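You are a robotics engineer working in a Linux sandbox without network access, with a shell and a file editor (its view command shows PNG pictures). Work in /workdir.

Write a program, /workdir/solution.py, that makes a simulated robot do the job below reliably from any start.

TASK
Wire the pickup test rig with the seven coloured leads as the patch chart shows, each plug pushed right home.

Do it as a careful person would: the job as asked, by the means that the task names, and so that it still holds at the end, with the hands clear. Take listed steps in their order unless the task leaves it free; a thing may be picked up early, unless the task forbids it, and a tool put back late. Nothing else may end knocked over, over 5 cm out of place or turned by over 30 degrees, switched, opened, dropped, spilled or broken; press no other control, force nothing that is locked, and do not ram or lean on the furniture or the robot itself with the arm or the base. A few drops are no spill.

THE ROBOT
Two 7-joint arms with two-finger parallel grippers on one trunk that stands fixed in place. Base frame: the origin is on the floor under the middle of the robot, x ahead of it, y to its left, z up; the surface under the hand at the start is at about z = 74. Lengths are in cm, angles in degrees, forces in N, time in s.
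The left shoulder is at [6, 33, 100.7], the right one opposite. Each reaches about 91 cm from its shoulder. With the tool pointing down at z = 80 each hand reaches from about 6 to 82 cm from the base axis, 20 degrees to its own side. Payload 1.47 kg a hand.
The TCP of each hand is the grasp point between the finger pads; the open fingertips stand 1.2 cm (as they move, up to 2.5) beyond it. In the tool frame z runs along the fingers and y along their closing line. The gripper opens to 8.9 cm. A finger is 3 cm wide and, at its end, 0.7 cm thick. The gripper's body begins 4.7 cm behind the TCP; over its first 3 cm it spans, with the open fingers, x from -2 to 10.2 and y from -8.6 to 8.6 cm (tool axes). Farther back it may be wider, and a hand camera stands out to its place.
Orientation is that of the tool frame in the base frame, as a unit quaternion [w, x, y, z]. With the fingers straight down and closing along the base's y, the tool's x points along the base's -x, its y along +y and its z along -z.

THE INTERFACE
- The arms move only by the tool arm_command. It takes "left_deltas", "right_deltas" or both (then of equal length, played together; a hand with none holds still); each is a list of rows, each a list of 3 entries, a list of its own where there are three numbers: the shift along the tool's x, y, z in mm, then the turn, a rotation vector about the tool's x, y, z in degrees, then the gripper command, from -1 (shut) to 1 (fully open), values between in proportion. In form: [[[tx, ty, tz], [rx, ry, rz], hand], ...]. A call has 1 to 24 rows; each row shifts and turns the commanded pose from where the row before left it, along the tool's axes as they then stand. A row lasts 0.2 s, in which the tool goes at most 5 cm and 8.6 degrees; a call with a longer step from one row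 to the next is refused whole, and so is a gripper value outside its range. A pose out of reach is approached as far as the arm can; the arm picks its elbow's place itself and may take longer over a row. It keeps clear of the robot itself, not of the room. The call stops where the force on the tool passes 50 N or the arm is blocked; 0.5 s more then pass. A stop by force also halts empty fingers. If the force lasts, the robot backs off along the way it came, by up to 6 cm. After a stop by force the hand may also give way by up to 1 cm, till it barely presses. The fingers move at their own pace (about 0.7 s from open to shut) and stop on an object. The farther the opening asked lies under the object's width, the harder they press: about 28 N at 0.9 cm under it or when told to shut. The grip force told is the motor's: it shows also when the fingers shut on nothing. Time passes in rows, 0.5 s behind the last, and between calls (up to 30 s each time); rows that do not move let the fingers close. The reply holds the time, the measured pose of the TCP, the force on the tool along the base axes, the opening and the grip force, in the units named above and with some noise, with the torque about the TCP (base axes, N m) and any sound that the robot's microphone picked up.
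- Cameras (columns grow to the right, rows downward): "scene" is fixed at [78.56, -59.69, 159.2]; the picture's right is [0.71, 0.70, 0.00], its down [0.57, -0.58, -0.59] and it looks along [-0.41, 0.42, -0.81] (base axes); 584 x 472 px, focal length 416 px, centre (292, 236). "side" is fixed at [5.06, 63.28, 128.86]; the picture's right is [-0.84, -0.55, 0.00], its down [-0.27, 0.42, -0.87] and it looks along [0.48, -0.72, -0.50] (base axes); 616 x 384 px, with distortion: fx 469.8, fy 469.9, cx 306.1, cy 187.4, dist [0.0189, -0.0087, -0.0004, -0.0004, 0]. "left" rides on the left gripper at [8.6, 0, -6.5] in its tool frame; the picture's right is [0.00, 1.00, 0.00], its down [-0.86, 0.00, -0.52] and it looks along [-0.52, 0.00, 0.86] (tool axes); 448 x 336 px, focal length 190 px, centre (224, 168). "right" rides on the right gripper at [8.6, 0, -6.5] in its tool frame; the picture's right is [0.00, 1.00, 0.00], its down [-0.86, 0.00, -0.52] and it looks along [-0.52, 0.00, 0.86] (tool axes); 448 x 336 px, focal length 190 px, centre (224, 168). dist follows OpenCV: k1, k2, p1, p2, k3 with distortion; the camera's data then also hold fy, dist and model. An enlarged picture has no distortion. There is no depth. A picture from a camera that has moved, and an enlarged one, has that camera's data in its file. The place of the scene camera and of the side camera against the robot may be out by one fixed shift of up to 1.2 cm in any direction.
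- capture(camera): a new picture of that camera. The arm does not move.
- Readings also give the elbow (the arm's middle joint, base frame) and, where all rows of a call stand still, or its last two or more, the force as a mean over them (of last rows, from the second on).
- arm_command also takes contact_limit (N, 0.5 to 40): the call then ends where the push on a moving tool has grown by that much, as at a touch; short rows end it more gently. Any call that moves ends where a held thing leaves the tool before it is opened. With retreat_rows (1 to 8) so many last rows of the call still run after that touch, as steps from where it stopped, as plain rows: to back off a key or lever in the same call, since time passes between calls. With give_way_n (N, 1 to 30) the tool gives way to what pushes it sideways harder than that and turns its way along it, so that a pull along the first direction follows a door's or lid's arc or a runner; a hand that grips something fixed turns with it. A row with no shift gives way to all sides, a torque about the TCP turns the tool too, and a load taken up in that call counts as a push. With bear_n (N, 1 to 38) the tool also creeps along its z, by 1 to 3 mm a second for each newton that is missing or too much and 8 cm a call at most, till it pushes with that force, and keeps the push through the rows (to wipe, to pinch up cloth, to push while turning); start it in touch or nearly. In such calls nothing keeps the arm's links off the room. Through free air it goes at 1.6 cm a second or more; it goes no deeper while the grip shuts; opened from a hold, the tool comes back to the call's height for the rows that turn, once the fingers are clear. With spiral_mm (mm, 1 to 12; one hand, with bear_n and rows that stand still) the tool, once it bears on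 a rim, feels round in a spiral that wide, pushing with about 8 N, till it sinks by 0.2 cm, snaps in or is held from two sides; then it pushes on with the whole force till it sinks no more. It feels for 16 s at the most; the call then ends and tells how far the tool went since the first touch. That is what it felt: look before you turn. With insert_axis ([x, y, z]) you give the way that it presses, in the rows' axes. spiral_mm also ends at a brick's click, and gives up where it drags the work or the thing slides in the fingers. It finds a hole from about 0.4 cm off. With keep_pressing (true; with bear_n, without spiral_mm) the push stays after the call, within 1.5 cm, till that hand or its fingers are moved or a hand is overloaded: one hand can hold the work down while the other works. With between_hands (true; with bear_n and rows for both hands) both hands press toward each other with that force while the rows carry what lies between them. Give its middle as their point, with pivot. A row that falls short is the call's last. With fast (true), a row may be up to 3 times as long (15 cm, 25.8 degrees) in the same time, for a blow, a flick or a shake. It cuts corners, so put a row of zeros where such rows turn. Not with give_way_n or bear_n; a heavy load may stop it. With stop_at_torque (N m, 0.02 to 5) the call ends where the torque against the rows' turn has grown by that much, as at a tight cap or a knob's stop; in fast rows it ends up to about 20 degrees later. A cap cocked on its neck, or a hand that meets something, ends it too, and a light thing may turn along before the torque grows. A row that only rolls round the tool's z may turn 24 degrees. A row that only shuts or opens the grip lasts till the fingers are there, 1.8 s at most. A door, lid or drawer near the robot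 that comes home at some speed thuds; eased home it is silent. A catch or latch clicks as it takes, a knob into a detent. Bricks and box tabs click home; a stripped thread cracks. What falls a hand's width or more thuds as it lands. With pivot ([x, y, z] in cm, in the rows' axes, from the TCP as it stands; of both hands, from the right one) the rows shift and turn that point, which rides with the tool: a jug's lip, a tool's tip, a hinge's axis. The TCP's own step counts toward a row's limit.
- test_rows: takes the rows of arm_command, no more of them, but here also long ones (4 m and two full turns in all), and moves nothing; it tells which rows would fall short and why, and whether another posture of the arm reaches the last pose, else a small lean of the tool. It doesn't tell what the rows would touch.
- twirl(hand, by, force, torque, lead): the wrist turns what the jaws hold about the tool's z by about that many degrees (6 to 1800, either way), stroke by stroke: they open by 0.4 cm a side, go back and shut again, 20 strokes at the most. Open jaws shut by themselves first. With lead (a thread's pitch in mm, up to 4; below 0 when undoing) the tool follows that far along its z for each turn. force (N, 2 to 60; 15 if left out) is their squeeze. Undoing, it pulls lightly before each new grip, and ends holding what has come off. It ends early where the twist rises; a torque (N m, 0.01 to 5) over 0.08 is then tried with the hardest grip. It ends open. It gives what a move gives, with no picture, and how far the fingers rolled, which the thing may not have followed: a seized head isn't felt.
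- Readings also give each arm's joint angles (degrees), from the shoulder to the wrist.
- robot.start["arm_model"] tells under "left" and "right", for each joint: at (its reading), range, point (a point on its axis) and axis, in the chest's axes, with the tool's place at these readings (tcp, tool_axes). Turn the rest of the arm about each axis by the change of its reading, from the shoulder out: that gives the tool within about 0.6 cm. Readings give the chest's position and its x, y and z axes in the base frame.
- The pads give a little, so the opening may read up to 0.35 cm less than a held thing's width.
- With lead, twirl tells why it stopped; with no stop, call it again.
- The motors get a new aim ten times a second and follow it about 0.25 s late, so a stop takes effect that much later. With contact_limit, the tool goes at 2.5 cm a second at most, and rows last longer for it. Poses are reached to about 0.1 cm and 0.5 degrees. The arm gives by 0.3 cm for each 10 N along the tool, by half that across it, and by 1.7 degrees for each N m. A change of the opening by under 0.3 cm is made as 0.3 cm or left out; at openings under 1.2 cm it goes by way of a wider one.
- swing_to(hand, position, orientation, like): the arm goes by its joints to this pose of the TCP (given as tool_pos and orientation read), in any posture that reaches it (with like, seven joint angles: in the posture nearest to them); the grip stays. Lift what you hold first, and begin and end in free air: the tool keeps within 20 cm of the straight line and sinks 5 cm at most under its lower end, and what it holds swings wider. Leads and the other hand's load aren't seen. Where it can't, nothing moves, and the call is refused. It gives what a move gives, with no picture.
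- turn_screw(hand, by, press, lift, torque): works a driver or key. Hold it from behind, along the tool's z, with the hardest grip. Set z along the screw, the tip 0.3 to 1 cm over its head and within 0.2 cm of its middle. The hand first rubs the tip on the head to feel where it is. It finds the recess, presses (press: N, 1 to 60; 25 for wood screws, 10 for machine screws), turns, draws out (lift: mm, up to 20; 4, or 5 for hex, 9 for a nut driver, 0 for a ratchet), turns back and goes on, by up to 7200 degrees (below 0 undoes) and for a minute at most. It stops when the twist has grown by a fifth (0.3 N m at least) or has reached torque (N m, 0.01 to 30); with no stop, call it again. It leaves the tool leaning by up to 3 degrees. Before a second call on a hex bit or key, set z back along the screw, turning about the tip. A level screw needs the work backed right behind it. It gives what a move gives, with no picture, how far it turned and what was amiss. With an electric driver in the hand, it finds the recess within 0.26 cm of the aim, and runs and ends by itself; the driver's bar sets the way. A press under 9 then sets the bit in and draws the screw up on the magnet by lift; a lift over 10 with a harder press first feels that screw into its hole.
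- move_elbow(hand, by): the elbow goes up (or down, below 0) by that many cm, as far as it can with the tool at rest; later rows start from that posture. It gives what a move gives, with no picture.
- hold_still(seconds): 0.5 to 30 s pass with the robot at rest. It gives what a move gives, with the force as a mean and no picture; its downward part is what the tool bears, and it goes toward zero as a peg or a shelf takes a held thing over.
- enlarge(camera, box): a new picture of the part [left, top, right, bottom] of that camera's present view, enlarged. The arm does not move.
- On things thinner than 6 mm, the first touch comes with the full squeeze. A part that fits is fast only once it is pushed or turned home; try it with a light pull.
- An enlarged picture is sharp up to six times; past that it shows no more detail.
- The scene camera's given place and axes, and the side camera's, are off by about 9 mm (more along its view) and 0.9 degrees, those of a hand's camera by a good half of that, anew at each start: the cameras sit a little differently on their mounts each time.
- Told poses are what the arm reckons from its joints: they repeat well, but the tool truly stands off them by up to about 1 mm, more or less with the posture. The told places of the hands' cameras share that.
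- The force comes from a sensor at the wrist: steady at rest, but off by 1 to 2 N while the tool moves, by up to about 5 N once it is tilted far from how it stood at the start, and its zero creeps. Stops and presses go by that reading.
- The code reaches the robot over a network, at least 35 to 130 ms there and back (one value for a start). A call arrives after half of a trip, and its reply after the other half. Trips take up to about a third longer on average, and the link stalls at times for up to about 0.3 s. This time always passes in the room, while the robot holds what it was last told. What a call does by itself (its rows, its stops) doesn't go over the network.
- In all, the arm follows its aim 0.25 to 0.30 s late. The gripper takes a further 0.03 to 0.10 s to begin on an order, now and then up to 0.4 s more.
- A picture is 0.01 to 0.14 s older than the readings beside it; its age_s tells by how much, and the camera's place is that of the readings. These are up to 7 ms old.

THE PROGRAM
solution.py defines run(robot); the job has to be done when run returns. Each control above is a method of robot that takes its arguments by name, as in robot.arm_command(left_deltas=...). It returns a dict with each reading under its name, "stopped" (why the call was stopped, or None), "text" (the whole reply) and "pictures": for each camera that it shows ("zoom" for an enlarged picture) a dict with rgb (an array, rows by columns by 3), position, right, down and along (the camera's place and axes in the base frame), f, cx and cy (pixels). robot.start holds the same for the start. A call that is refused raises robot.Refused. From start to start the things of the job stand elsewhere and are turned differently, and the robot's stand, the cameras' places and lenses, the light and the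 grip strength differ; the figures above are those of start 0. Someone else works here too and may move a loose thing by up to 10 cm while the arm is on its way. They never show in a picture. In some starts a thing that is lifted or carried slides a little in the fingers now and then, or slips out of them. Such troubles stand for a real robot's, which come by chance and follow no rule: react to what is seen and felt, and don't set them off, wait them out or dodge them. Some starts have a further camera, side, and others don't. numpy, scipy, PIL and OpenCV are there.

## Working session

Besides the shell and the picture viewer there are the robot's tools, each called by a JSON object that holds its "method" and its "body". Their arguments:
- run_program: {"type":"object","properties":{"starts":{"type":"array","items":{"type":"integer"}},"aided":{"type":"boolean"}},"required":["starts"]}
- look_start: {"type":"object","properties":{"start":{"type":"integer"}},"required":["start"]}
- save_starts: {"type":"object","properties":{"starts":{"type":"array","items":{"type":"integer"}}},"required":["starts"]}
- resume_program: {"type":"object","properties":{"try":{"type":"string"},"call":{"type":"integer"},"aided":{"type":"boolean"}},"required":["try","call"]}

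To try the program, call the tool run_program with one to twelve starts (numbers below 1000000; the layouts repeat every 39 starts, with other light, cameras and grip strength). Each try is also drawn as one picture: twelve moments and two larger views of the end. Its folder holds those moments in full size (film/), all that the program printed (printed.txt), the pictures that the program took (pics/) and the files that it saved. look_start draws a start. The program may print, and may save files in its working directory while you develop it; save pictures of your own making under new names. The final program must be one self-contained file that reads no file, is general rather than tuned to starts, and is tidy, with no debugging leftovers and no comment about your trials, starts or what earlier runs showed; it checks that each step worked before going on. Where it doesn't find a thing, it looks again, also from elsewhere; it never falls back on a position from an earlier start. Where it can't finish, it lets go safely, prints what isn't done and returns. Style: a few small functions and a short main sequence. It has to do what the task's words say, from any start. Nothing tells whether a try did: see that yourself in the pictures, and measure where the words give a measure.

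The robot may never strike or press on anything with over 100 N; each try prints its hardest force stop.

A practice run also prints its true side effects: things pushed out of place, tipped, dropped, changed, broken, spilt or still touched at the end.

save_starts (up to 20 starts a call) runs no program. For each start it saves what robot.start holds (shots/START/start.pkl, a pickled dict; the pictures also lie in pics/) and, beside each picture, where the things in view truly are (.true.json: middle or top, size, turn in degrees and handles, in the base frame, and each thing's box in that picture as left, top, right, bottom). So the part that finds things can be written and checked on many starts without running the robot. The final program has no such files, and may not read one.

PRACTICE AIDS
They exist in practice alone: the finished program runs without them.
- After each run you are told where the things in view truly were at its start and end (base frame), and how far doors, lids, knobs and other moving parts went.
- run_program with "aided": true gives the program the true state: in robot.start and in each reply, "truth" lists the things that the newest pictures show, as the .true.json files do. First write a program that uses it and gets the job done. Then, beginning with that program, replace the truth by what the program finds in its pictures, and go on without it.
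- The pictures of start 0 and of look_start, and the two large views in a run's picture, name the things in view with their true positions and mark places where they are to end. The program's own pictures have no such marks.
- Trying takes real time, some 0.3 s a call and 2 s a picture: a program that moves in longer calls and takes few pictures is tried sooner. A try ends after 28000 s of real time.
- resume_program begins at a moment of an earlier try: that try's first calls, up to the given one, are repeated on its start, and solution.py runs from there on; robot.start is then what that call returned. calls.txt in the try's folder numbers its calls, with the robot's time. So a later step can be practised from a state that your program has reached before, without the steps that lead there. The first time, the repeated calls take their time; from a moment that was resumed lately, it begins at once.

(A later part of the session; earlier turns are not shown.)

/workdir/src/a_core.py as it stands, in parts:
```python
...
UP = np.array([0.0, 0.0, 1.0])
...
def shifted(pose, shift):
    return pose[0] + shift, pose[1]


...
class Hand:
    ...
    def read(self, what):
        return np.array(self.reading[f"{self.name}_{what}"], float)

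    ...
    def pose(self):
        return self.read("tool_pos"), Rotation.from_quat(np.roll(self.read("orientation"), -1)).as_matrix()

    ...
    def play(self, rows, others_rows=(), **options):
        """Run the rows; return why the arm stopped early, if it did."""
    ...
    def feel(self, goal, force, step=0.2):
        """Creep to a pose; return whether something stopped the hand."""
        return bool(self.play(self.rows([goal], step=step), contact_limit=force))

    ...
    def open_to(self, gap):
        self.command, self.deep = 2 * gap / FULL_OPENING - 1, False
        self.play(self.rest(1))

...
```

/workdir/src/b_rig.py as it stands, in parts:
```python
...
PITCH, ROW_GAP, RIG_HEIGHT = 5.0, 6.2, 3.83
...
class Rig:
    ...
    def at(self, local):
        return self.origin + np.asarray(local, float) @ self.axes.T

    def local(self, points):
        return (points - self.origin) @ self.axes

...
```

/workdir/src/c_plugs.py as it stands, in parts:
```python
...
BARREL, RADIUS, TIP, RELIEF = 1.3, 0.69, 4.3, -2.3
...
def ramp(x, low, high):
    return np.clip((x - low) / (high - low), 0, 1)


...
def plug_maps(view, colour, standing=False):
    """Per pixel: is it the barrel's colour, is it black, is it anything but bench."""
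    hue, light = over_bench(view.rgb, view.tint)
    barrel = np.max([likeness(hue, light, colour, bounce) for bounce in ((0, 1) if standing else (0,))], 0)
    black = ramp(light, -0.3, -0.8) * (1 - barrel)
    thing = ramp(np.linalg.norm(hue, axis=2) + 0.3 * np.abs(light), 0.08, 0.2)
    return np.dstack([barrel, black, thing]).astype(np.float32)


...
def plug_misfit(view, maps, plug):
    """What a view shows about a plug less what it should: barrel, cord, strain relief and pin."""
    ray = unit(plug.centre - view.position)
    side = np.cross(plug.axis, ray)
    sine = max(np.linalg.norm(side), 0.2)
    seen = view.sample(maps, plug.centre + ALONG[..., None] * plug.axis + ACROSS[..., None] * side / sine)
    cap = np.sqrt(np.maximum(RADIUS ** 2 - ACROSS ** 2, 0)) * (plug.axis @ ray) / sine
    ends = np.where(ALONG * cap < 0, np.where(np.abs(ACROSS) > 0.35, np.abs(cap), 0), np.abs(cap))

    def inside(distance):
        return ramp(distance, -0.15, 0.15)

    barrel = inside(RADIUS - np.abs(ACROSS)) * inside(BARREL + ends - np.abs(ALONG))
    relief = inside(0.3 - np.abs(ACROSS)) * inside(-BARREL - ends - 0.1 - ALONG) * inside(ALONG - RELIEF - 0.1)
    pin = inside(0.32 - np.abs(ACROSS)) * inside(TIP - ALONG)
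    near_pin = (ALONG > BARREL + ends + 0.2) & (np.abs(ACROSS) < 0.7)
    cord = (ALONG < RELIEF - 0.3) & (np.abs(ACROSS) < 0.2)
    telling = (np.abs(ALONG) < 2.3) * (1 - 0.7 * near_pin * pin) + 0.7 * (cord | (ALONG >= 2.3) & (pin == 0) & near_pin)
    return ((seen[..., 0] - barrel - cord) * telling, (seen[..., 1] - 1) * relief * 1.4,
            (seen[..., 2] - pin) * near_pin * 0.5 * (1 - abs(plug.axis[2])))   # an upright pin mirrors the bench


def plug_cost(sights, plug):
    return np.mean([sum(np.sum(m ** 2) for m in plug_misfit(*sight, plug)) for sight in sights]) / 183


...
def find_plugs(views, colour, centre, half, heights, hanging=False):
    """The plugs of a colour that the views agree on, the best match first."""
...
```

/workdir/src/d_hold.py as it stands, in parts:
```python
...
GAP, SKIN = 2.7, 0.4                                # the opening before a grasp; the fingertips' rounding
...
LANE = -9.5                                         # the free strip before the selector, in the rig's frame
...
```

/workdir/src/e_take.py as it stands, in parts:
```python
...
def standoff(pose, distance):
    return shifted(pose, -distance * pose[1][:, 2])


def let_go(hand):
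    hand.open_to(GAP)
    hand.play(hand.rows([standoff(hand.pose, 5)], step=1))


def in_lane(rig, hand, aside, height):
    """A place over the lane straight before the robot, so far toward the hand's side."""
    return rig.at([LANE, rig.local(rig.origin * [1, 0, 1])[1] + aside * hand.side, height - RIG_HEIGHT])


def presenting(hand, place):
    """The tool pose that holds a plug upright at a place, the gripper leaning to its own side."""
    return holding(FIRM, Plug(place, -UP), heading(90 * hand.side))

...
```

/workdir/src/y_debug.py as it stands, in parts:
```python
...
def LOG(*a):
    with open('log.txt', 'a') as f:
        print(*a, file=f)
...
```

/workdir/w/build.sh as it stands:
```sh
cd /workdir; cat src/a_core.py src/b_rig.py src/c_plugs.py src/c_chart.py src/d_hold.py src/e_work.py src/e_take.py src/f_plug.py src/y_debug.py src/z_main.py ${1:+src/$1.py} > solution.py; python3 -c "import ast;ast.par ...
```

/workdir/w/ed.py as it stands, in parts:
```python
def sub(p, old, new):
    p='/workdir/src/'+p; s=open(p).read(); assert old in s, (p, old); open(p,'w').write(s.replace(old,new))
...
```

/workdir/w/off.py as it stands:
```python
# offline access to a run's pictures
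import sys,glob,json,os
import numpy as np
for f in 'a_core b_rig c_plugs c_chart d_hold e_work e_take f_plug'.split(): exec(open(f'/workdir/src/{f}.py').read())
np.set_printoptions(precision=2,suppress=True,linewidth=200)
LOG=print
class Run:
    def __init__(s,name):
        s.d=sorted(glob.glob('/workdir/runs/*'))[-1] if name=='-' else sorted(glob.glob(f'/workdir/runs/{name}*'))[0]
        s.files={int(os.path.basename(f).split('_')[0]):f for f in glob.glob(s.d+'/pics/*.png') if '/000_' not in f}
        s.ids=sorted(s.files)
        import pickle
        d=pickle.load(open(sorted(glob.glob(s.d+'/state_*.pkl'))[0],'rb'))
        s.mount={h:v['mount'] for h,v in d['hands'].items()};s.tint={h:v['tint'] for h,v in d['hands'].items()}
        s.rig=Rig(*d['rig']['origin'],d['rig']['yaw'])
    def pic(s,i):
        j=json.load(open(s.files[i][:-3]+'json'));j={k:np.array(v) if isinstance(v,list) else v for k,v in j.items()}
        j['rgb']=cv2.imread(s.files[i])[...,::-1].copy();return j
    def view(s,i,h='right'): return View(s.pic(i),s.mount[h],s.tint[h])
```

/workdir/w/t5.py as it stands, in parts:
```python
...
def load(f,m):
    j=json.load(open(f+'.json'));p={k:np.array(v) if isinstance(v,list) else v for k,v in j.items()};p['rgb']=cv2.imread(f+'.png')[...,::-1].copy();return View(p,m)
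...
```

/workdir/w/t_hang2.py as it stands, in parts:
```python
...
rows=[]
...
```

View /workdir/w/m.png

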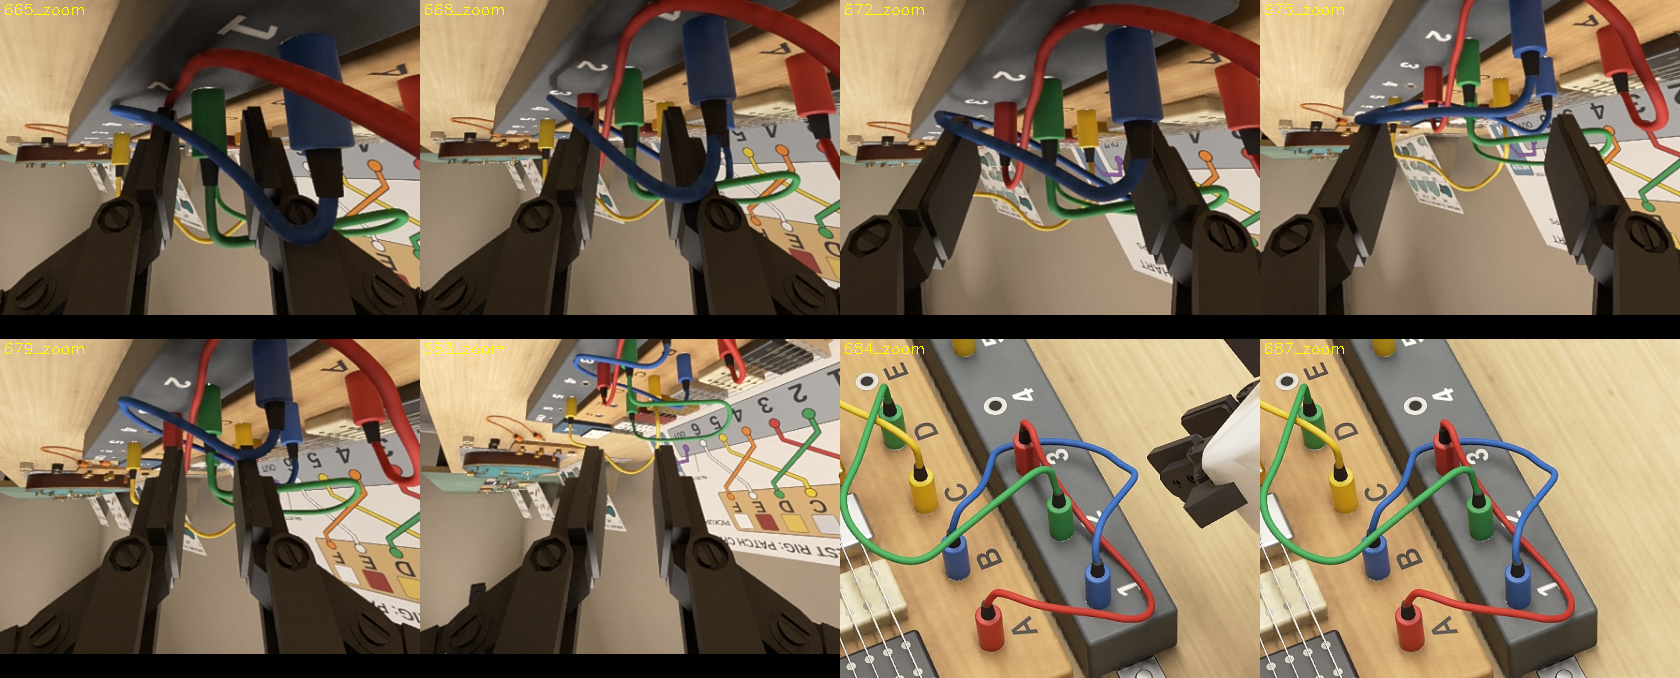

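```bash
cd /workdir; python3 - <<'EOF'
exec(open('/workdir/w/ed.py').read())
sub('src/e_take.py','''def let_go(hand):
    hand.open_to(GAP)
    hand.play(hand.rows([standoff(hand.pose, 5)], step=1))
''','''def let_go(hand):
    """Open, back away along the fingers and rise; a cord that catches on them is worked loose."""
    clear = standoff(hand.pose, 10)
    gaps = [GAP, 6.5, 2.2, 8, 3.5, 6, 2.2, 8]
    hand.open_to(gaps.pop(0))
    for goal in (clear, shifted(clear, 7 * UP)):
        start = hand.pose
        while hand.feel(goal, 5, step=0.3) and gaps:
            LOG('   caught', hand.name, hand.read('force'), (hand.pose[0] - start[0]) @ hand.pose[1], hand.reading['stopped'][:30])
            back = start[0] - hand.pose[0]
            hand.play(hand.rows([shifted(hand.pose, back / max(np.linalg.norm(back), 1))], step=0.5))
            hand.open_to(gaps.pop(0))
''')
EOF
cat w/ed.py; cat w/t_hang2.py; grep -n "best only\|SETBACK\|==\|hangs" runs/039_start51/log.txt runs/039_start54/log.txt | cut -c1-200 | sed -n '1,80p'
```

```text
def sub(p, old, new):
    p='/workdir/src/'+p; s=open(p).read(); assert old in s, (p, old); open(p,'w').write(s.replace(old,new))
def between(p, a, b, new):
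    p='/workdir/src/'+p; s=open(p).read(); i=s.index(a); j=s.index(b,i) if b else len(s); open(p,'w').write(s[:i]+new+s[j:])
import pickle,numpy as np
for f in 'a_core b_rig c_plugs'.split(): exec(open(f'/workdir/src/{f}.py').read())
np.set_printoptions(precision=2,suppress=True,linewidth=200);LOG=print
out,close=pickle.load(open('/workdir/w/hang.pkl','rb'))
rows=[]
for d,c,place,vs in out:
    views=[View(*v) for v in vs];print(d,c)
    find_plugs(views,c,place,7,place[2]+np.arange(-4,5,0.5),True)
    if d[-2:] in('42','41','46'):
        row=[]
        for v in views:
            row+=[v.rgb[40:300,90:360,::-1],(plug_maps(v,c,True)*255).astype(np.uint8)[40:300,90:360,::-1]]
        rows.append(np.hstack(row))
        hue,light=over_bench(views[0].rgb,views[0].tint)
        p={'42':(160,200),'41':(165,220),'46':(175,225)}[d[-2:]];print(hue[p],light[p],split_light(np.array(SHADES[c]))[0])
cv2.imwrite('/workdir/w/m.png',np.vstack(rows))
runs/039_start51/log.txt:3:== red 3 A 04:56:34
runs/039_start51/log.txt:16: hangs right [-0.76 -0.95 -0.35] [-0.03  0.08 -1.  ] 90
runs/039_start51/log.txt:18: hangs left [ 0.17 -0.55 -0.13] [ 0.08 -0.05 -1.  ] 90
runs/039_start51/log.txt:32:== blue 1 B 04:58:52
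runs/039_start51/log.txt:45: hangs left [-0.58  0.94 -0.58] [-0.04 -0.09 -0.99] 90
runs/039_start51/log.txt:47: hangs right [-0.2   0.31  0.11] [ 0.05  0.05 -1.  ] 90
runs/039_start51/log.txt:62:== yellow 5 C 05:01:02
runs/039_start51/log.txt:71: hangs left [ 2.14 -0.41 -0.4 ] [-0.14  0.08 -0.99] 90
runs/039_start51/log.txt:73: hangs right [-2.1   1.2   0.77] [ 0.05 -0.15 -0.99] 90
runs/039_start51/log.txt:87:== green 2 D 05:03:11
runs/039_start51/log.txt:94: hangs right [-0.62 -0.93 -0.17] [-0.04  0.09 -1.  ] 90
runs/039_start51/log.txt:96: hangs left [-0.03 -0.39  0.07] [ 0.08 -0.04 -1.  ] 90
runs/039_start51/log.txt:110:== white 6 E 05:04:57
runs/039_start51/log.txt:117: hangs right [ 0.63 -1.19 -0.43] [ 0.05  0.08 -1.  ] 90
runs/039_start51/log.txt:118:   best only 0.58
runs/039_start51/log.txt:119:SETBACK the white plug does not hang free [array([ -4.,  11.,  27., 110.,  12.,  66.,  68.]), array([-62., -34.,  80., 100.,  33.,  87., 104.])] [array(8.87), array(1.4)]
runs/039_start51/log.txt:120:   best only 0.55
runs/039_start51/log.txt:121:SETBACK the white plug does not hang free [array([-28.,  15.,  54., 110.,   4.,  65.,  74.]), array([-62., -33.,  80., 100.,  33.,  86., 103.])] [array(8.87), array(1.4)]
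runs/039_start51/log.txt:122:   best only 0.53
runs/039_start51/log.txt:123:SETBACK the white plug does not hang free [array([-28.,  15.,  54., 110.,   4.,  65.,  74.]), array([-63., -33.,  81., 100.,  32.,  87., 104.])] [array(8.87), array(1.4)]
runs/039_start51/log.txt:128:   best only 0.52
runs/039_start51/log.txt:129:SETBACK the white plug does not hang free [array([-28.,  15.,  54., 111.,   5.,  64.,  74.]), array([-61.,  -4.,  97.,  96.,   4.,  84., 126.])] [array(8.87), array(1.37)]
runs/039_start51/log.txt:130:   best only 0.43
runs/039_start51/log.txt:131:SETBACK the white plug does not hang free [array([-28.,  15.,  54., 110.,   4.,  65.,  74.]), array([-61.,  -4.,  97.,  96.,   4.,  84., 125.])] [array(8.84), array(1.37)]
runs/039_start51/log.txt:132:   best only 0.47
runs/039_start51/log.txt:133:SETBACK the white plug does not hang free [array([-28.,  15.,  54., 110.,   4.,  65.,  74.]), array([-63.,  -3., 100.,  96.,   3.,  84., 126.])] [array(8.87), array(1.37)]
runs/039_start51/log.txt:134:== orange 4 F 05:07:53
runs/039_start51/log.txt:141: hangs left [-0.55  1.   -0.65] [-0.05 -0.07 -1.  ] 90
runs/039_start51/log.txt:143: hangs right [-0.15  0.76 -0.3 ] [ 0.05  0.06 -1.  ] 90
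runs/039_start51/log.txt:157:== purple OUT IN 05:09:39
runs/039_start51/log.txt:164: hangs right [-0.71 -0.64 -0.06] [-0.06  0.09 -0.99] 90
runs/039_start51/log.txt:166: hangs left [-0.2  -0.48  0.51] [ 0.06 -0.03 -1.  ] 90
runs/039_start54/log.txt:3:== red 3 A 04:56:37
runs/039_start54/log.txt:16: hangs right [-0.62 -0.8  -0.33] [-0.03  0.1  -0.99] 90
runs/039_start54/log.txt:18: hangs left [-0.1  -0.5  -0.09] [ 0.07 -0.05 -1.  ] 90
runs/039_start54/log.txt:31:== blue 1 B 04:59:02
runs/039_start54/log.txt:44: hangs left [-0.66  0.67 -0.31] [-0.04 -0.11 -0.99] 90
runs/039_start54/log.txt:46: hangs right [-0.23  0.35  0.17] [ 0.05  0.03 -1.  ] 90
runs/039_start54/log.txt:60:== yellow 5 C 05:01:14
runs/039_start54/log.txt:69: hangs left [0.53 0.71 0.03] [ 0.06 -0.08 -0.99] 90
runs/039_start54/log.txt:71: hangs right [0.24 0.3  0.65] [-0.05  0.06 -1.  ] 90
runs/039_start54/log.txt:84:== green 2 D 05:03:22
runs/039_start54/log.txt:91: hangs right [-0.62 -0.82 -0.21] [-0.04  0.09 -1.  ] 90
runs/039_start54/log.txt:93: hangs left [-0.37 -0.52  0.26] [ 0.07 -0.04 -1.  ] 90
runs/039_start54/log.txt:113:== white 6 E 05:06:17
runs/039_start54/log.txt:120: hangs right [ 0.58 -1.22 -0.44] [ 0.04  0.07 -1.  ] 90
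runs/039_start54/log.txt:121:   best only 0.45
runs/039_start54/log.txt:122:SETBACK the white plug does not hang free [array([ 12.,  -8.,  15., 130.,  21.,  63.,  66.]), array([-34., -39.,  60., 114.,  33.,  88., 109.])] [array(8.89), array(1.41)]
runs/039_start54/log.txt:123:   best only 0.47
runs/039_start54/log.txt:124:SETBACK the white plug does not hang free [array([-35., -14.,  58., 129.,  30.,  68.,  58.]), array([-34., -40.,  60., 115.,  33.,  88., 108.])] [array(8.84), array(1.41)]
runs/039_start54/log.txt:125:   best only 0.44
runs/039_start54/log.txt:126:SETBACK the white plug does not hang free [array([-35., -15.,  59., 129.,  31.,  68.,  57.]), array([-33., -39.,  60., 115.,  33.,  88., 108.])] [array(8.89), array(1.41)]
runs/039_start54/log.txt:130:   best only 0.49
runs/039_start54/log.txt:131:SETBACK the white plug does not hang free [array([-35., -15.,  58., 129.,  31.,  68.,  58.]), array([ -6., -21.,  44., 111.,  14.,  84., 125.])] [array(8.84), array(1.41)]
runs/039_start54/log.txt:132:   best only 0.35
runs/039_start54/log.txt:133:SETBACK the white plug does not hang free [array([-36., -14.,  59., 129.,  31.,  68.,  58.]), array([ -6., -20.,  44., 111.,  14.,  84., 125.])] [array(8.89), array(1.41)]
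runs/039_start54/log.txt:134:   best only 0.35
runs/039_start54/log.txt:135:SETBACK the white plug does not hang free [array([-36., -15.,  59., 129.,  31.,  68.,  58.]), array([ -6., -21.,  44., 111.,  14.,  84., 125.])] [array(8.84), array(1.41)]
runs/039_start54/log.txt:136:== orange 4 F 05:09:30
runs/039_start54/log.txt:143: hangs left [-0.77  0.59 -0.34] [-0.03 -0.09 -1.  ] 90
runs/039_start54/log.txt:145: hangs right [-0.14  0.35  0.08] [ 0.05  0.08 -1.  ] 90
runs/039_start54/log.txt:158:== purple OUT IN 05:11:16
runs/039_start54/log.txt:165: hangs right [-0.63 -1.11 -0.46] [-0.05  0.09 -0.99] 90
runs/039_start54/log.txt:167: hangs left [-0.22 -0.45  0.45] [ 0.09 -0.22 -0.97] 90Traceback (most recent call last):
  File "<stdin>", line 2, in <module>
  File "<string>", line 2, in sub
FileNotFoundError: [Errno 2] No such file or directory: '/workdir/src/src/e_take.py'
```

```bash
cd /workdir; python3 - <<'EOF'
exec(open('/workdir/w/ed.py').read())
sub('e_take.py','''def let_go(hand):
    hand.open_to(GAP)
    hand.play(hand.rows([standoff(hand.pose, 5)], step=1))
''','''def let_go(hand):
    """Open, back away along the fingers and rise; a cord that catches on them is worked loose."""
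    clear = standoff(hand.pose, 10)
    gaps = [GAP, 6.5, 2.2, 8, 3.5, 6, 2.2, 8]
    hand.open_to(gaps.pop(0))
    for goal in (clear, shifted(clear, 7 * UP)):
        start = hand.pose
        while hand.feel(goal, 5, step=0.3) and gaps:
            LOG('   caught', hand.name, hand.read('force'), (hand.pose[0] - start[0]) @ hand.pose[1], hand.reading['stopped'][:30])
            back = start[0] - hand.pose[0]
            hand.play(hand.rows([shifted(hand.pose, back / max(np.linalg.norm(back), 1))], step=0.5))
            hand.open_to(gaps.pop(0))
''')
EOF
cat > w/t_hang3.py <<'EOF'
exec(open('/workdir/w/off.py').read())
def catch_ids(R,z=2.8):
    f0=R.pic(R.ids[0])['f']/1.3
    out=[]
    for i in R.ids:
        j=json.load(open(R.files[i][:-3]+'json'))
        if abs(j['f']/f0-z)<0.03 and j['position'][2]<140: out.append((i,'left' if j['position'][1]>0 else 'right'))
    return out
if __name__=='__main__':
  rows=[]
  for name,start in (('039_start51',27),('039_start54',27)):
    R=Run(name);ids=catch_ids(R);print(ids[start:start+20]);print(R.tint)
    for k in (0,12):
        views=[R.view(i,'left') for i,_ in ids[start+k:start+k+3]]
        row=[]
        for v in views:
            row+=[v.rgb[20:320,100:350,::-1],(plug_maps(v,'white',True)*255).astype(np.uint8)[20:320,100:350,::-1]]
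        rows.append(np.hstack(row))
        place=R.rig.at([LANE,R.rig.local(R.rig.origin*[1,0,1])[1]+2.5,TIP+2-RIG_HEIGHT])
        find_plugs(views,'white',place,7,place[2]+np.arange(-4,5,0.5),True)
  cv2.imwrite('/workdir/w/m.png',np.vstack(rows))
EOF
python3 w/t_hang3.py
```

```text
[(693, 'left'), (696, 'left'), (699, 'left'), (714, 'left'), (718, 'left'), (721, 'left'), (737, 'left'), (740, 'left'), (743, 'left'), (793, 'left'), (796, 'left'), (799, 'left'), (814, 'left'), (817, 'left'), (820, 'left'), (837, 'left'), (840, 'left'), (843, 'left'), (893, 'left'), (896, 'left')]
{'left': array([ 0.16,  0.05, -0.21]), 'right': array([ 0.14,  0.04, -0.19])}
   best only 0.58
   best only 0.43
[(740, 'left'), (743, 'left'), (746, 'left'), (762, 'left'), (765, 'left'), (768, 'left'), (784, 'left'), (787, 'left'), (790, 'left'), (847, 'left'), (850, 'left'), (853, 'left'), (869, 'left'), (872, 'left'), (875, 'left'), (891, 'left'), (894, 'left'), (897, 'left'), (954, 'left'), (957, 'left')]
{'left': array([ 0.24,  0.04, -0.28]), 'right': array([ 0.22,  0.05, -0.27])}
   best only 0.45
   best only 0.35
```

View /workdir/w/m.png

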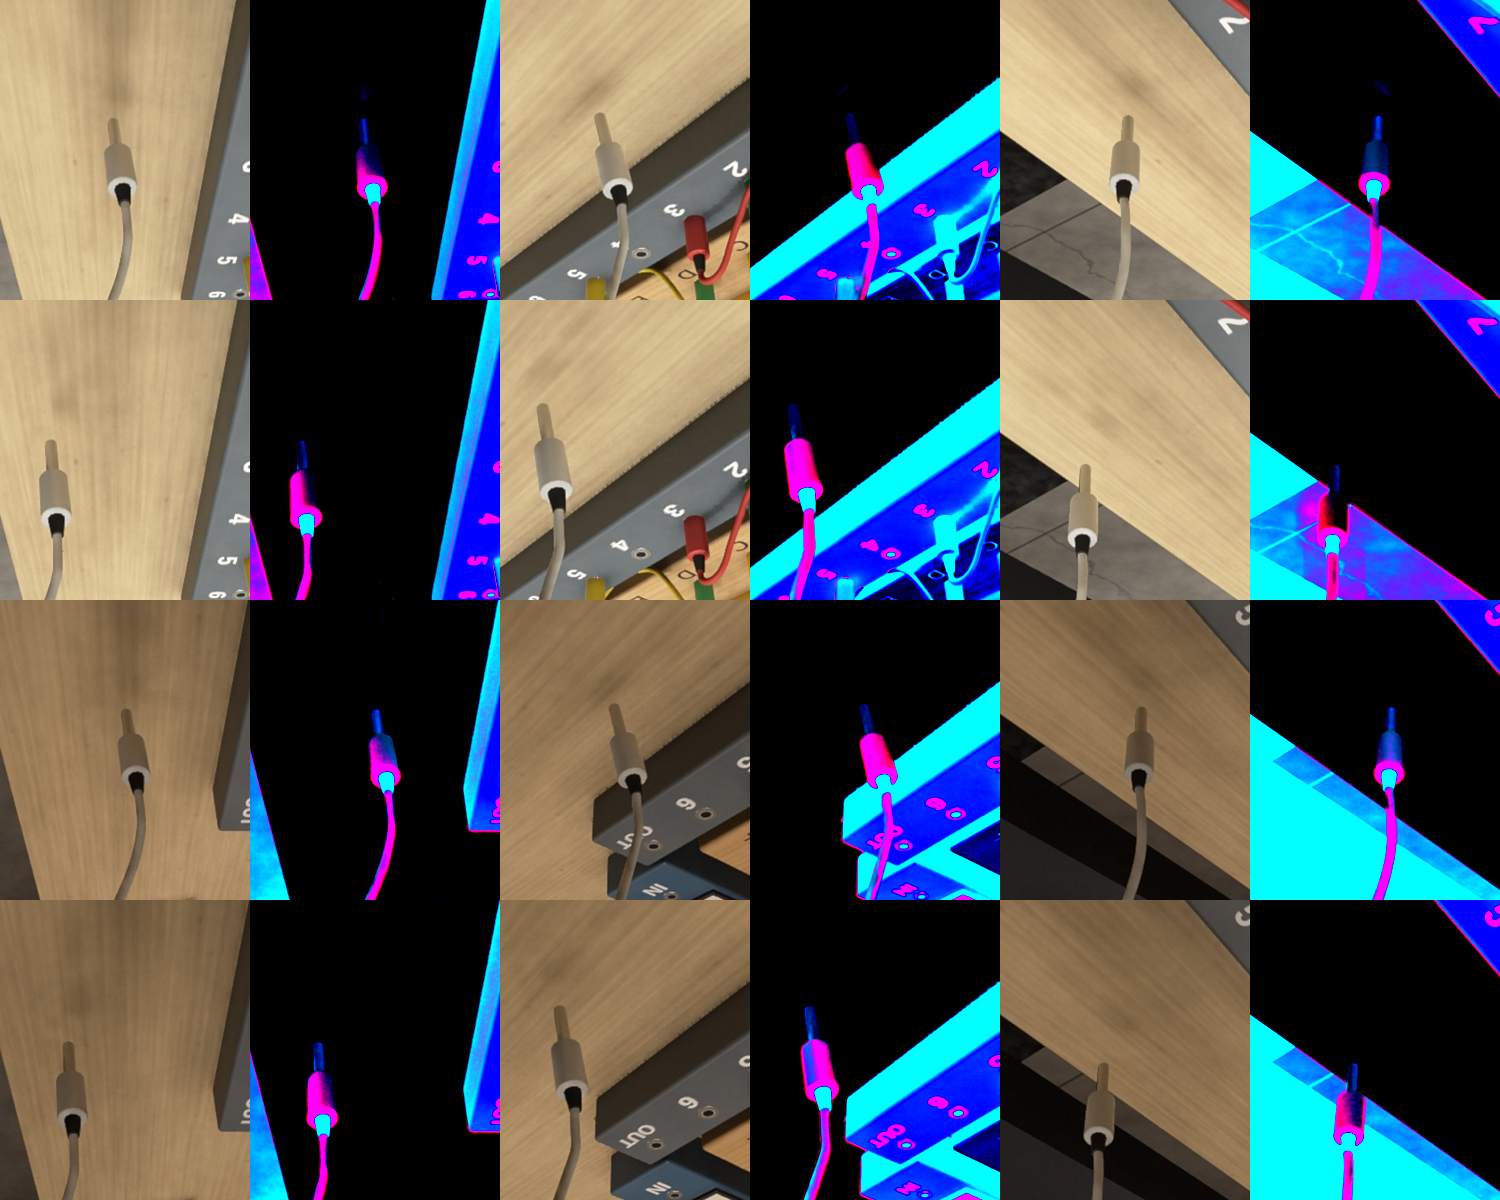

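```bash
cd /workdir; cat runs/039_start51/pics/693_zoom.json | cut -c1-600; ls runs | awk -F_ '{print $1}' | uniq -c | tail -12; du -sh runs
```

```text
{"position": [43.52, 21.85, 97.77], "right": [1.0, 0.0006, 0.0056], "down": [-0.0038, -0.6726, 0.7401], "along": [0.0042, -0.7401, -0.6726], "f": 532.2, "cx": 226.2, "cy": 168.3, "age_s": 0.051}
      1 032
      1 033
      1 034
      3 035
      3 036
      3 037
      8 038
     10 039
      1 040
      1 041
      1 042
      1 043
2.0G	runs
```

```bash
cd /workdir; cat > w/mk_hang.py <<'EOF'
exec(open('/workdir/w/t_hang3.py').read().split("if __name__")[0])
import pickle,re
out=[]
for d in sorted(glob.glob('/workdir/runs/03[89]_*')):
    name=os.path.basename(d)
    if not glob.glob(d+'/state_*.pkl'): continue
    R=Run(name);ids=catch_ids(R);groups=[]
    for i,h in ids:
        if groups and groups[-1][0]==h and i-groups[-1][1][-1]<8: groups[-1][1].append(i)
        else: groups.append((h,[i]))
    ev=[]
    for l in open(d+'/log.txt'):
        if l.startswith('=='): c=l.split()[1]
        if l.startswith(' hangs') : ev.append((c,1))
        if 'does not hang free' in l: ev.append((c,0))
    print(name,len(groups),len(ev))
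    if len(groups)!=len(ev): continue
    for (h,g),(c,ok) in zip(groups,ev):
        place=R.rig.at([LANE,R.rig.local(R.rig.origin*[1,0,1])[1]+2.5*(1 if h=='left' else -1),TIP+2-RIG_HEIGHT])
        out.append((name,h,g,c,ok,place))
pickle.dump(out,open('/workdir/w/hang2.pkl','wb'));print(len(out),sum(o[3]=='white' for o in out),[(o[0],o[1],o[2],o[3]) for o in out if not o[4]])
EOF
python3 w/mk_hang.py
```

```text
038_start40 4 4
038_start41 5 5
038_start42 6 6
038_start43 6 6
038_start45 4 4
038_start46 5 5
038_start47 3 3
039_start44 14 14
039_start45 14 14
039_start48 14 14
039_start49 17 17
039_start50 14 14
039_start51 19 19
039_start52 14 14
039_start53 14 14
039_start54 19 19
039_start55 15 15
187 42 [('038_start41', 'right', [168, 171, 175], 'orange'), ('038_start42', 'right', [115, 119, 122], 'white'), ('038_start42', 'right', [140, 143, 146], 'white'), ('038_start42', 'left', [201, 204, 207], 'white'), ('038_start42', 'left', [225, 228, 231], 'white'), ('038_start43', 'right', [115, 118, 121], 'white'), ('038_start43', 'right', [140, 143, 147], 'white'), ('038_start43', 'left', [200, 203, 206], 'white'), ('038_start43', 'left', [223, 226, 229], 'white'), ('038_start45', 'right', [199, 203, 206], 'white'), ('038_start45', 'right', [222, 226, 229], 'white'), ('038_start46', 'left', [302, 305, 308], 'green'), ('038_start47', 'right', [342, 345, 348], 'white'), ('039_start49', 'right', [871, 874, 877], 'purple'), ('039_start49', 'right', [894, 897, 900], 'purple'), ('039_start49', 'right', [916, 919, 922], 'purple'), ('039_start51', 'left', [693, 696, 699], 'white'), ('039_start51', 'left', [714, 718, 721], 'white'), ('039_start51', 'left', [737, 740, 743], 'white'), ('039_start51', 'left', [793, 796, 799], 'white'), ('039_start51', 'left', [814, 817, 820], 'white'),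 ('039_start51', 'left', [837, 840, 843], 'white'), ('039_start54', 'left', [740, 743, 746], 'white'), ('039_start54', 'left', [762, 765, 768], 'white'), ('039_start54', 'left', [784, 787, 790], 'white'), ('039_start54', 'left', [847, 850, 853], 'white'), ('039_start54', 'left', [869, 872, 875], 'white'), ('039_start54', 'left', [891, 894, 897], 'white'), ('039_start55', 'left', [633, 636, 639], 'white')]
```

```bash
cd /workdir; cp src/c_plugs.py w/c_plugs_old.py; python3 - <<'EOF'
exec(open('/workdir/w/ed.py').read())
sub('c_plugs.py','''    """Per pixel: is it the barrel's colour, is it black, is it anything but bench."""''','''    """Per pixel: is it the barrel's colour, is it black, is it anything but bench, may it be the barrel."""''')
sub('c_plugs.py','''    return np.dstack([barrel, black, thing]).astype(np.float32)''','''    maybe = barrel
    if standing and colour == "white":              # its side takes on the bench's hue
        strength = np.linalg.norm(hue, axis=2)
        maybe = np.maximum(barrel, ramp(strength - 0.4 * light, 0.03, 0.1) * ramp(strength, 0.35, 0.2) * ramp(light, -1.1, -0.8))
    return np.dstack([barrel, black, thing, maybe]).astype(np.float32)''')
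sub('c_plugs.py','''    return ((seen[..., 0] - barrel - cord) * telling, (seen[..., 1] - 1) * relief * 1.4,''','''    lead = barrel + cord
    return ((seen[..., 0] * (1 - lead) + (seen[..., 3] - 1) * lead) * telling, (seen[..., 1] - 1) * relief * 1.4,''')
EOF
cat > w/t_hang4.py <<'EOF'
exec(open('/workdir/w/off.py').read())
import pickle
LOG=lambda *a:None
data=pickle.load(open('/workdir/w/hang2.pkl','rb'))
sel=sys.argv[1];runs={};res={}
for name,h,g,c,ok,place in data:
    if not eval(sel): continue
    R=runs.setdefault(name,None) or Run(name);runs[name]=R
    views=[R.view(i,h) for i in g]
    src=find_plugs.__globals__
    best=[]
    src['LOG']=lambda *a:best.append(a)
    p=find_plugs(views,c,place,7,place[2]+np.arange(-4,5,0.5),True)
    sights=[(v,plug_maps(v,c,True)) for v in views]
    print(name[2:],h[0],g[0],c,ok,*( (p[0].centre-place,p[0].axis,np.array([plug_cost([s],p[0]) for s in sights]),len(p)) if p else (best,)))
EOF
time python3 w/t_hang4.py "c=='white' or not ok"
```

```text
8_start41 r 168 orange 0 [('   best only', np.float64(0.45))]
8_start42 r 115 white 0 [ 0.65 -0.84  0.05] [ 0.05  0.07 -1.  ] [0.05 0.05 0.05] 1
8_start42 r 140 white 0 [ 0.67 -0.9  -0.  ] [ 0.04  0.06 -1.  ] [0.05 0.04 0.05] 1
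8_start42 l 201 white 0 [-1.11  1.03 -0.55] [-0.04 -0.07 -1.  ] [0.05 0.04 0.06] 1
8_start42 l 225 white 0 [-1.16  1.03 -0.53] [-0.05 -0.08 -1.  ] [0.06 0.06 0.07] 1
8_start43 r 115 white 0 [ 0.53 -0.72 -0.06] [ 0.04  0.06 -1.  ] [0.05 0.04 0.06] 1
8_start43 r 140 white 0 [ 0.62 -0.71  0.01] [ 0.04  0.07 -1.  ] [0.06 0.06 0.07] 1
8_start43 l 200 white 0 [-1.1   1.2  -0.39] [-0.04 -0.07 -1.  ] [0.05 0.05 0.06] 1
8_start43 l 223 white 0 [-1.11  1.18 -0.36] [-0.04 -0.06 -1.  ] [0.06 0.05 0.07] 1
8_start45 r 199 white 0 [ 0.62 -0.81 -0.08] [ 0.03  0.07 -1.  ] [0.05 0.05 0.05] 1
8_start45 r 222 white 0 [ 0.63 -0.88 -0.04] [ 0.03  0.07 -1.  ] [0.04 0.05 0.05] 1
8_start46 l 302 green 0 [-0.1  -0.52  0.17] [-0.08 -0.23 -0.97] [0.11 0.1  0.16] 1
8_start47 r 342 white 0 [ 0.68 -0.93 -0.01] [ 0.04  0.08 -1.  ] [0.05 0.04 0.04] 1
9_start44 r 705 white 1 [ 0.68 -1.21  0.41] [ 0.05  0.08 -1.  ] [0.05 0.05 0.06] 1
9_start44 l 728 white 1 [-0.13 -0.36  0.52] [-0.07 -0.   -1.  ] [0.06 0.04 0.07] 1
9_start45 r 674 white 1 [ 0.6  -0.23 -0.78] [ 0.04  0.07 -1.  ] [0.05 0.05 0.07] 1
9_start45 l 696 white 1 [ 0.2  -0.46  0.28] [-0.04  0.12 -0.99] [0.04 0.04 0.04] 1
9_start48 r 693 white 1 [-0.8  -0.21 -0.87] [-0.04  0.08 -1.  ] [0.05 0.05 0.07] 1
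9_start48 l 715 white 1 [-0.15 -0.62 -0.01] [ 0.03  0.13 -0.99] [0.03 0.03 0.03] 1
9_start49 r 644 white 1 [ 0.68 -0.86  0.06] [ 0.03  0.08 -1.  ] [0.06 0.06 0.06] 1
9_start49 l 668 white 1 [-0.11 -0.4   0.45] [-0.02 -0.06 -1.  ] [0.04 0.04 0.08] 1
9_start49 r 871 purple 0 [('   best only', np.float64(0.5))]
9_start49 r 894 purple 0 [('   best only', np.float64(0.49))]
9_start49 r 916 purple 0 [('   best only', np.float64(0.53))]
9_start50 r 842 white 1 [-0.72 -0.9  -0.08] [-0.05  0.07 -1.  ] [0.05 0.06 0.07] 1
9_start50 l 865 white 1 [-0.22 -0.31  0.55] [ 0.06 -0.01 -1.  ] [0.03 0.04 0.04] 1
9_start51 r 669 white 1 [ 0.62 -1.19 -0.47] [ 0.04  0.07 -1.  ] [0.06 0.05 0.06] 1
9_start51 l 693 white 0 [ 0.08 -0.44  0.33] [-0.09 -0.22 -0.97] [0.05 0.06 0.07] 1
9_start51 l 714 white 0 [ 0.18 -0.68  0.24] [-0.06 -0.19 -0.98] [0.05 0.06 0.08] 1
9_start51 l 737 white 0 [ 0.16 -0.77  0.14] [-0.07 -0.19 -0.98] [0.06 0.05 0.08] 1
9_start51 l 793 white 0 [-3.03 -0.87  1.74] [-0.15 -0.13 -0.98] [0.06 0.07 0.47] 1
9_start51 l 814 white 0 [-3.   -0.87  1.64] [-0.15 -0.13 -0.98] [0.06 0.05 0.47] 1
9_start51 l 837 white 0 [-3.02 -0.82  1.57] [-0.16 -0.13 -0.98] [0.05 0.05 0.49] 1
9_start52 r 670 white 1 [ 0.5  -1.03  0.08] [ 0.04  0.08 -1.  ] [0.06 0.05 0.05] 1
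9_start52 l 693 white 1 [ 0.04 -0.42  0.34] [-0.05 -0.03 -1.  ] [0.04 0.03 0.05] 1
9_start53 r 678 white 1 [ 0.69 -0.96 -0.04] [ 0.04  0.06 -1.  ] [0.05 0.04 0.05] 1
9_start53 l 701 white 1 [-0.13 -0.4   0.36] [-0.06 -0.05 -1.  ] [0.04 0.06 0.05] 1
9_start54 r 717 white 1 [ 0.58 -1.21 -0.48] [ 0.04  0.06 -1.  ] [0.05 0.05 0.06] 1
9_start54 l 740 white 0 [-0.01 -0.56  0.23] [-0.09 -0.21 -0.97] [0.05 0.05 0.07] 1
9_start54 l 762 white 0 [ 0.07 -0.7   0.16] [-0.07 -0.19 -0.98] [0.06 0.05 0.07] 1
9_start54 l 784 white 0 [ 0.   -0.76  0.19] [-0.07 -0.2  -0.98] [0.05 0.05 0.07] 1
9_start54 l 847 white 0 [-3.22 -1.05  2.26] [-0.14 -0.15 -0.98] [0.06 0.07 0.1 ] 1
9_start54 l 869 white 0 [-3.04 -1.07  2.14] [-0.14 -0.16 -0.98] [0.05 0.06 0.08] 1
9_start54 l 891 white 0 [-3.13 -1.04  2.19] [-0.14 -0.15 -0.98] [0.06 0.05 0.09] 1
9_start55 r 610 white 1 [ 0.73 -0.75  0.08] [ 0.06  0.09 -0.99] [0.06 0.05 0.06] 1
9_start55 l 633 white 0 [-0.37 -0.44  0.44] [-0.1  -0.08 -0.99] [0.15 0.15 0.07] 1
9_start55 l 655 white 1 [ 0.1  -0.56  0.41] [-0.06 -0.06 -1.  ] [0.04 0.05 0.06] 1
real	0m23.734s
user	0m23.750s
sys	0m0.156s
```

```bash
cd /workdir; cat > w/t_hang5.py <<'EOF'
exec(open('/workdir/w/off.py').read())
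rows=[]
for name,h,g,c in eval(sys.argv[1]):
    R=Run(name);row=[]
    for i in g:
        v=R.view(i,h)
        row+=[v.rgb[20:320,100:350,::-1],(plug_maps(v,c,True)[...,:3]*255).astype(np.uint8)[20:320,100:350,::-1]]
    rows.append(np.hstack(row))
cv2.imwrite('/workdir/w/m.png',np.vstack(rows))
EOF
python3 w/t_hang5.py "[('038_start41', 'right', [168, 171, 175], 'orange'),('039_start49', 'right', [871, 874, 877], 'purple'),('039_start49', 'right', [916, 919, 922], 'purple')]"
```

```text
(no output)
```

View /workdir/w/m.png

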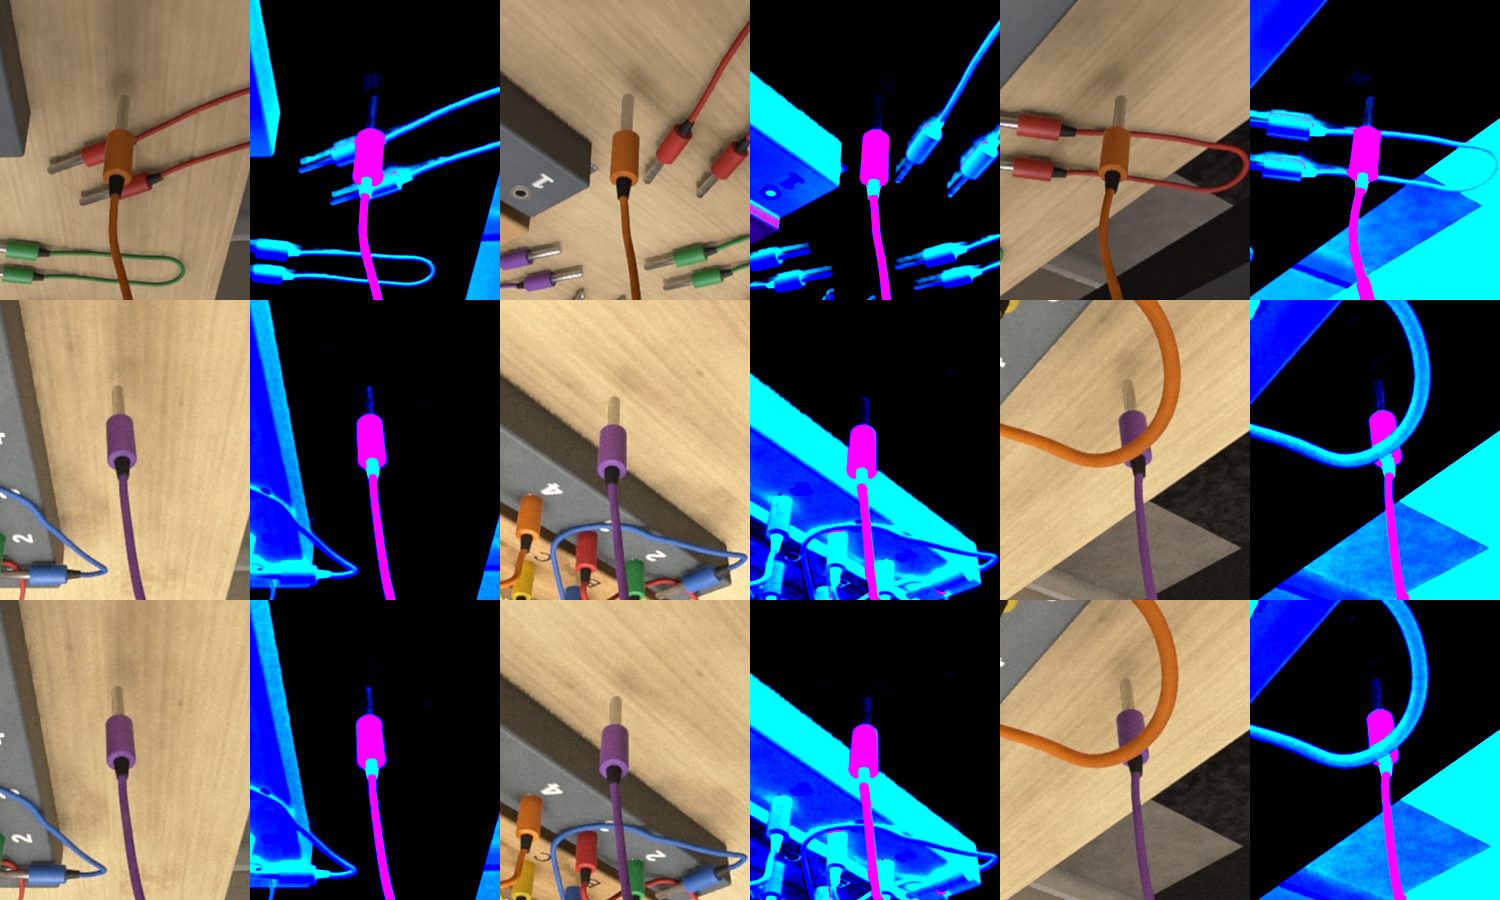

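```bash
cd /workdir; cat > w/t_hang6.py <<'EOF'
exec(open('/workdir/w/off.py').read())
import pickle
data=pickle.load(open('/workdir/w/hang2.pkl','rb'))
for name,h,g,c,ok,place in data:
    if (name,g[0]) not in (('038_start41',168),('039_start49',871),('039_start49',894),('039_start49',916),('039_start55',633)): continue
    R=Run(name);views=[R.view(i,h) for i in g];print(name,g,place,[v.position for v in views])
    for pair in ((0,1),(0,2),(1,2)):
        print(pair,end='');find_plugs([views[k] for k in pair],c,place,7,place[2]+np.arange(-4,5,0.5),True)
EOF
python3 w/t_hang6.py; grep -A14 "== purple" runs/039_start49/log.txt | cut -c1-200
```

```text
038_start41 [168, 171, 175] [38.63 -2.51 80.31] [array([ 38.82, -21.85,  97.69]), array([ 26.38, -17.41,  97.78]), array([ 51.14, -17.34,  97.8 ])]
(0, 1)   found orange 0.07 [39.04 -2.08 80.58] [-0.05 -0.   -1.  ]
(0, 2)   best only 0.34
(1, 2)   found orange 0.09 [39.03 -2.09 80.61] [-0.07 -0.03 -1.  ]
039_start49 [871, 874, 877] [43.4  -2.52 80.32] [array([ 43.44, -22.1 ,  97.62]), array([ 30.85, -17.63,  97.58]), array([ 55.99, -17.52,  97.67])]
(0, 1)   found purple 0.09 [44.12 -3.35 80.2 ] [ 0.08  0.1  -0.99]
(0, 2)   best only 0.42
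(1, 2)   best only 0.46
039_start49 [894, 897, 900] [43.4  -2.52 80.32] [array([ 43.49, -22.14,  97.54]), array([ 30.78, -17.6 ,  97.56]), array([ 55.99, -17.41,  97.51])]
(0, 1)   found purple 0.1 [44.07 -3.18 80.22] [ 0.07  0.1  -0.99]
(0, 2)   best only 0.42
(1, 2)   best only 0.46
039_start49 [916, 919, 922] [43.4  -2.52 80.32] [array([ 43.49, -22.14,  97.55]), array([ 30.84, -17.65,  97.63]), array([ 55.91, -17.57,  97.55])]
(0, 1)   found purple 0.09 [44.11 -3.19 80.04] [ 0.07  0.1  -0.99]
(0, 2)   best only 0.4
(1, 2)   best only 0.43
039_start55 [633, 636, 639] [43.48  2.49 80.31] [array([43.17, 21.33, 98.13]), array([31.17, 16.82, 98.16]), array([55.23, 17.14, 98.21])]
(0, 1)   found white 0.05 [43.27  1.7  80.41] [-0.05 -0.05 -1.  ]
(0, 2)   found white 0.05 [43.23  2.24 80.92] [-0.09 -0.08 -0.99]
(1, 2)   found white 0.06 [43.03  2.   80.71] [-0.08 -0.05 -1.  ]
   found white 0.13 [40.92  4.69 84.39] [ 0.25 -0.37 -0.9 ]
== purple OUT IN 05:09:53
SAVED 1252.1
   found purple 0.08 [67.42 23.95 74.62] [-1.    0.05  0.03]
   found purple 0.08 [67.64 28.12 74.61] [-1.    0.06  0.02]
 pick left -0.2 [14.57 10.14 -3.14] [-1.    0.05  0.  ] [1. 0. 0.] [-0. -0. -1.]
   refit 0.07 [ 0.06  0.01 -0.  ] [-0. -0. -0.]
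   best only 0.5
SETBACK the purple plug does not hang free [array([-22.,   0.,  60.,  97.,  -0.,  83., 129.]), array([-29.,  15.,  55., 111.,   4.,  65.,  74.])] [array(1.37), array(8.89)]
   best only 0.49
SETBACK the purple plug does not hang free [array([-20.,   1.,  60.,  96.,  -1.,  84., 129.]), array([-29.,  15.,  55., 111.,   4.,  64.,  74.])] [array(1.37), array(8.85)]
   best only 0.53
SETBACK the purple plug does not hang free [array([-19.,   1.,  58.,  96.,  -1.,  84., 129.]), array([-28.,  15.,  54., 111.,   4.,  65.,  74.])] [array(1.37), array(8.89)]
   found purple 0.1 [42.32  2.96 74.98] [ 0.26  0.95 -0.15]
   found purple 0.15 [47.93  1.3  74.87] [ 0.2   0.98 -0.09]
 pick right -0.2 [-10.57 -10.81  -3.14] [ 0.26  0.97 -0.  ] [1. 0. 0.] [-0.  0. -1.]
```

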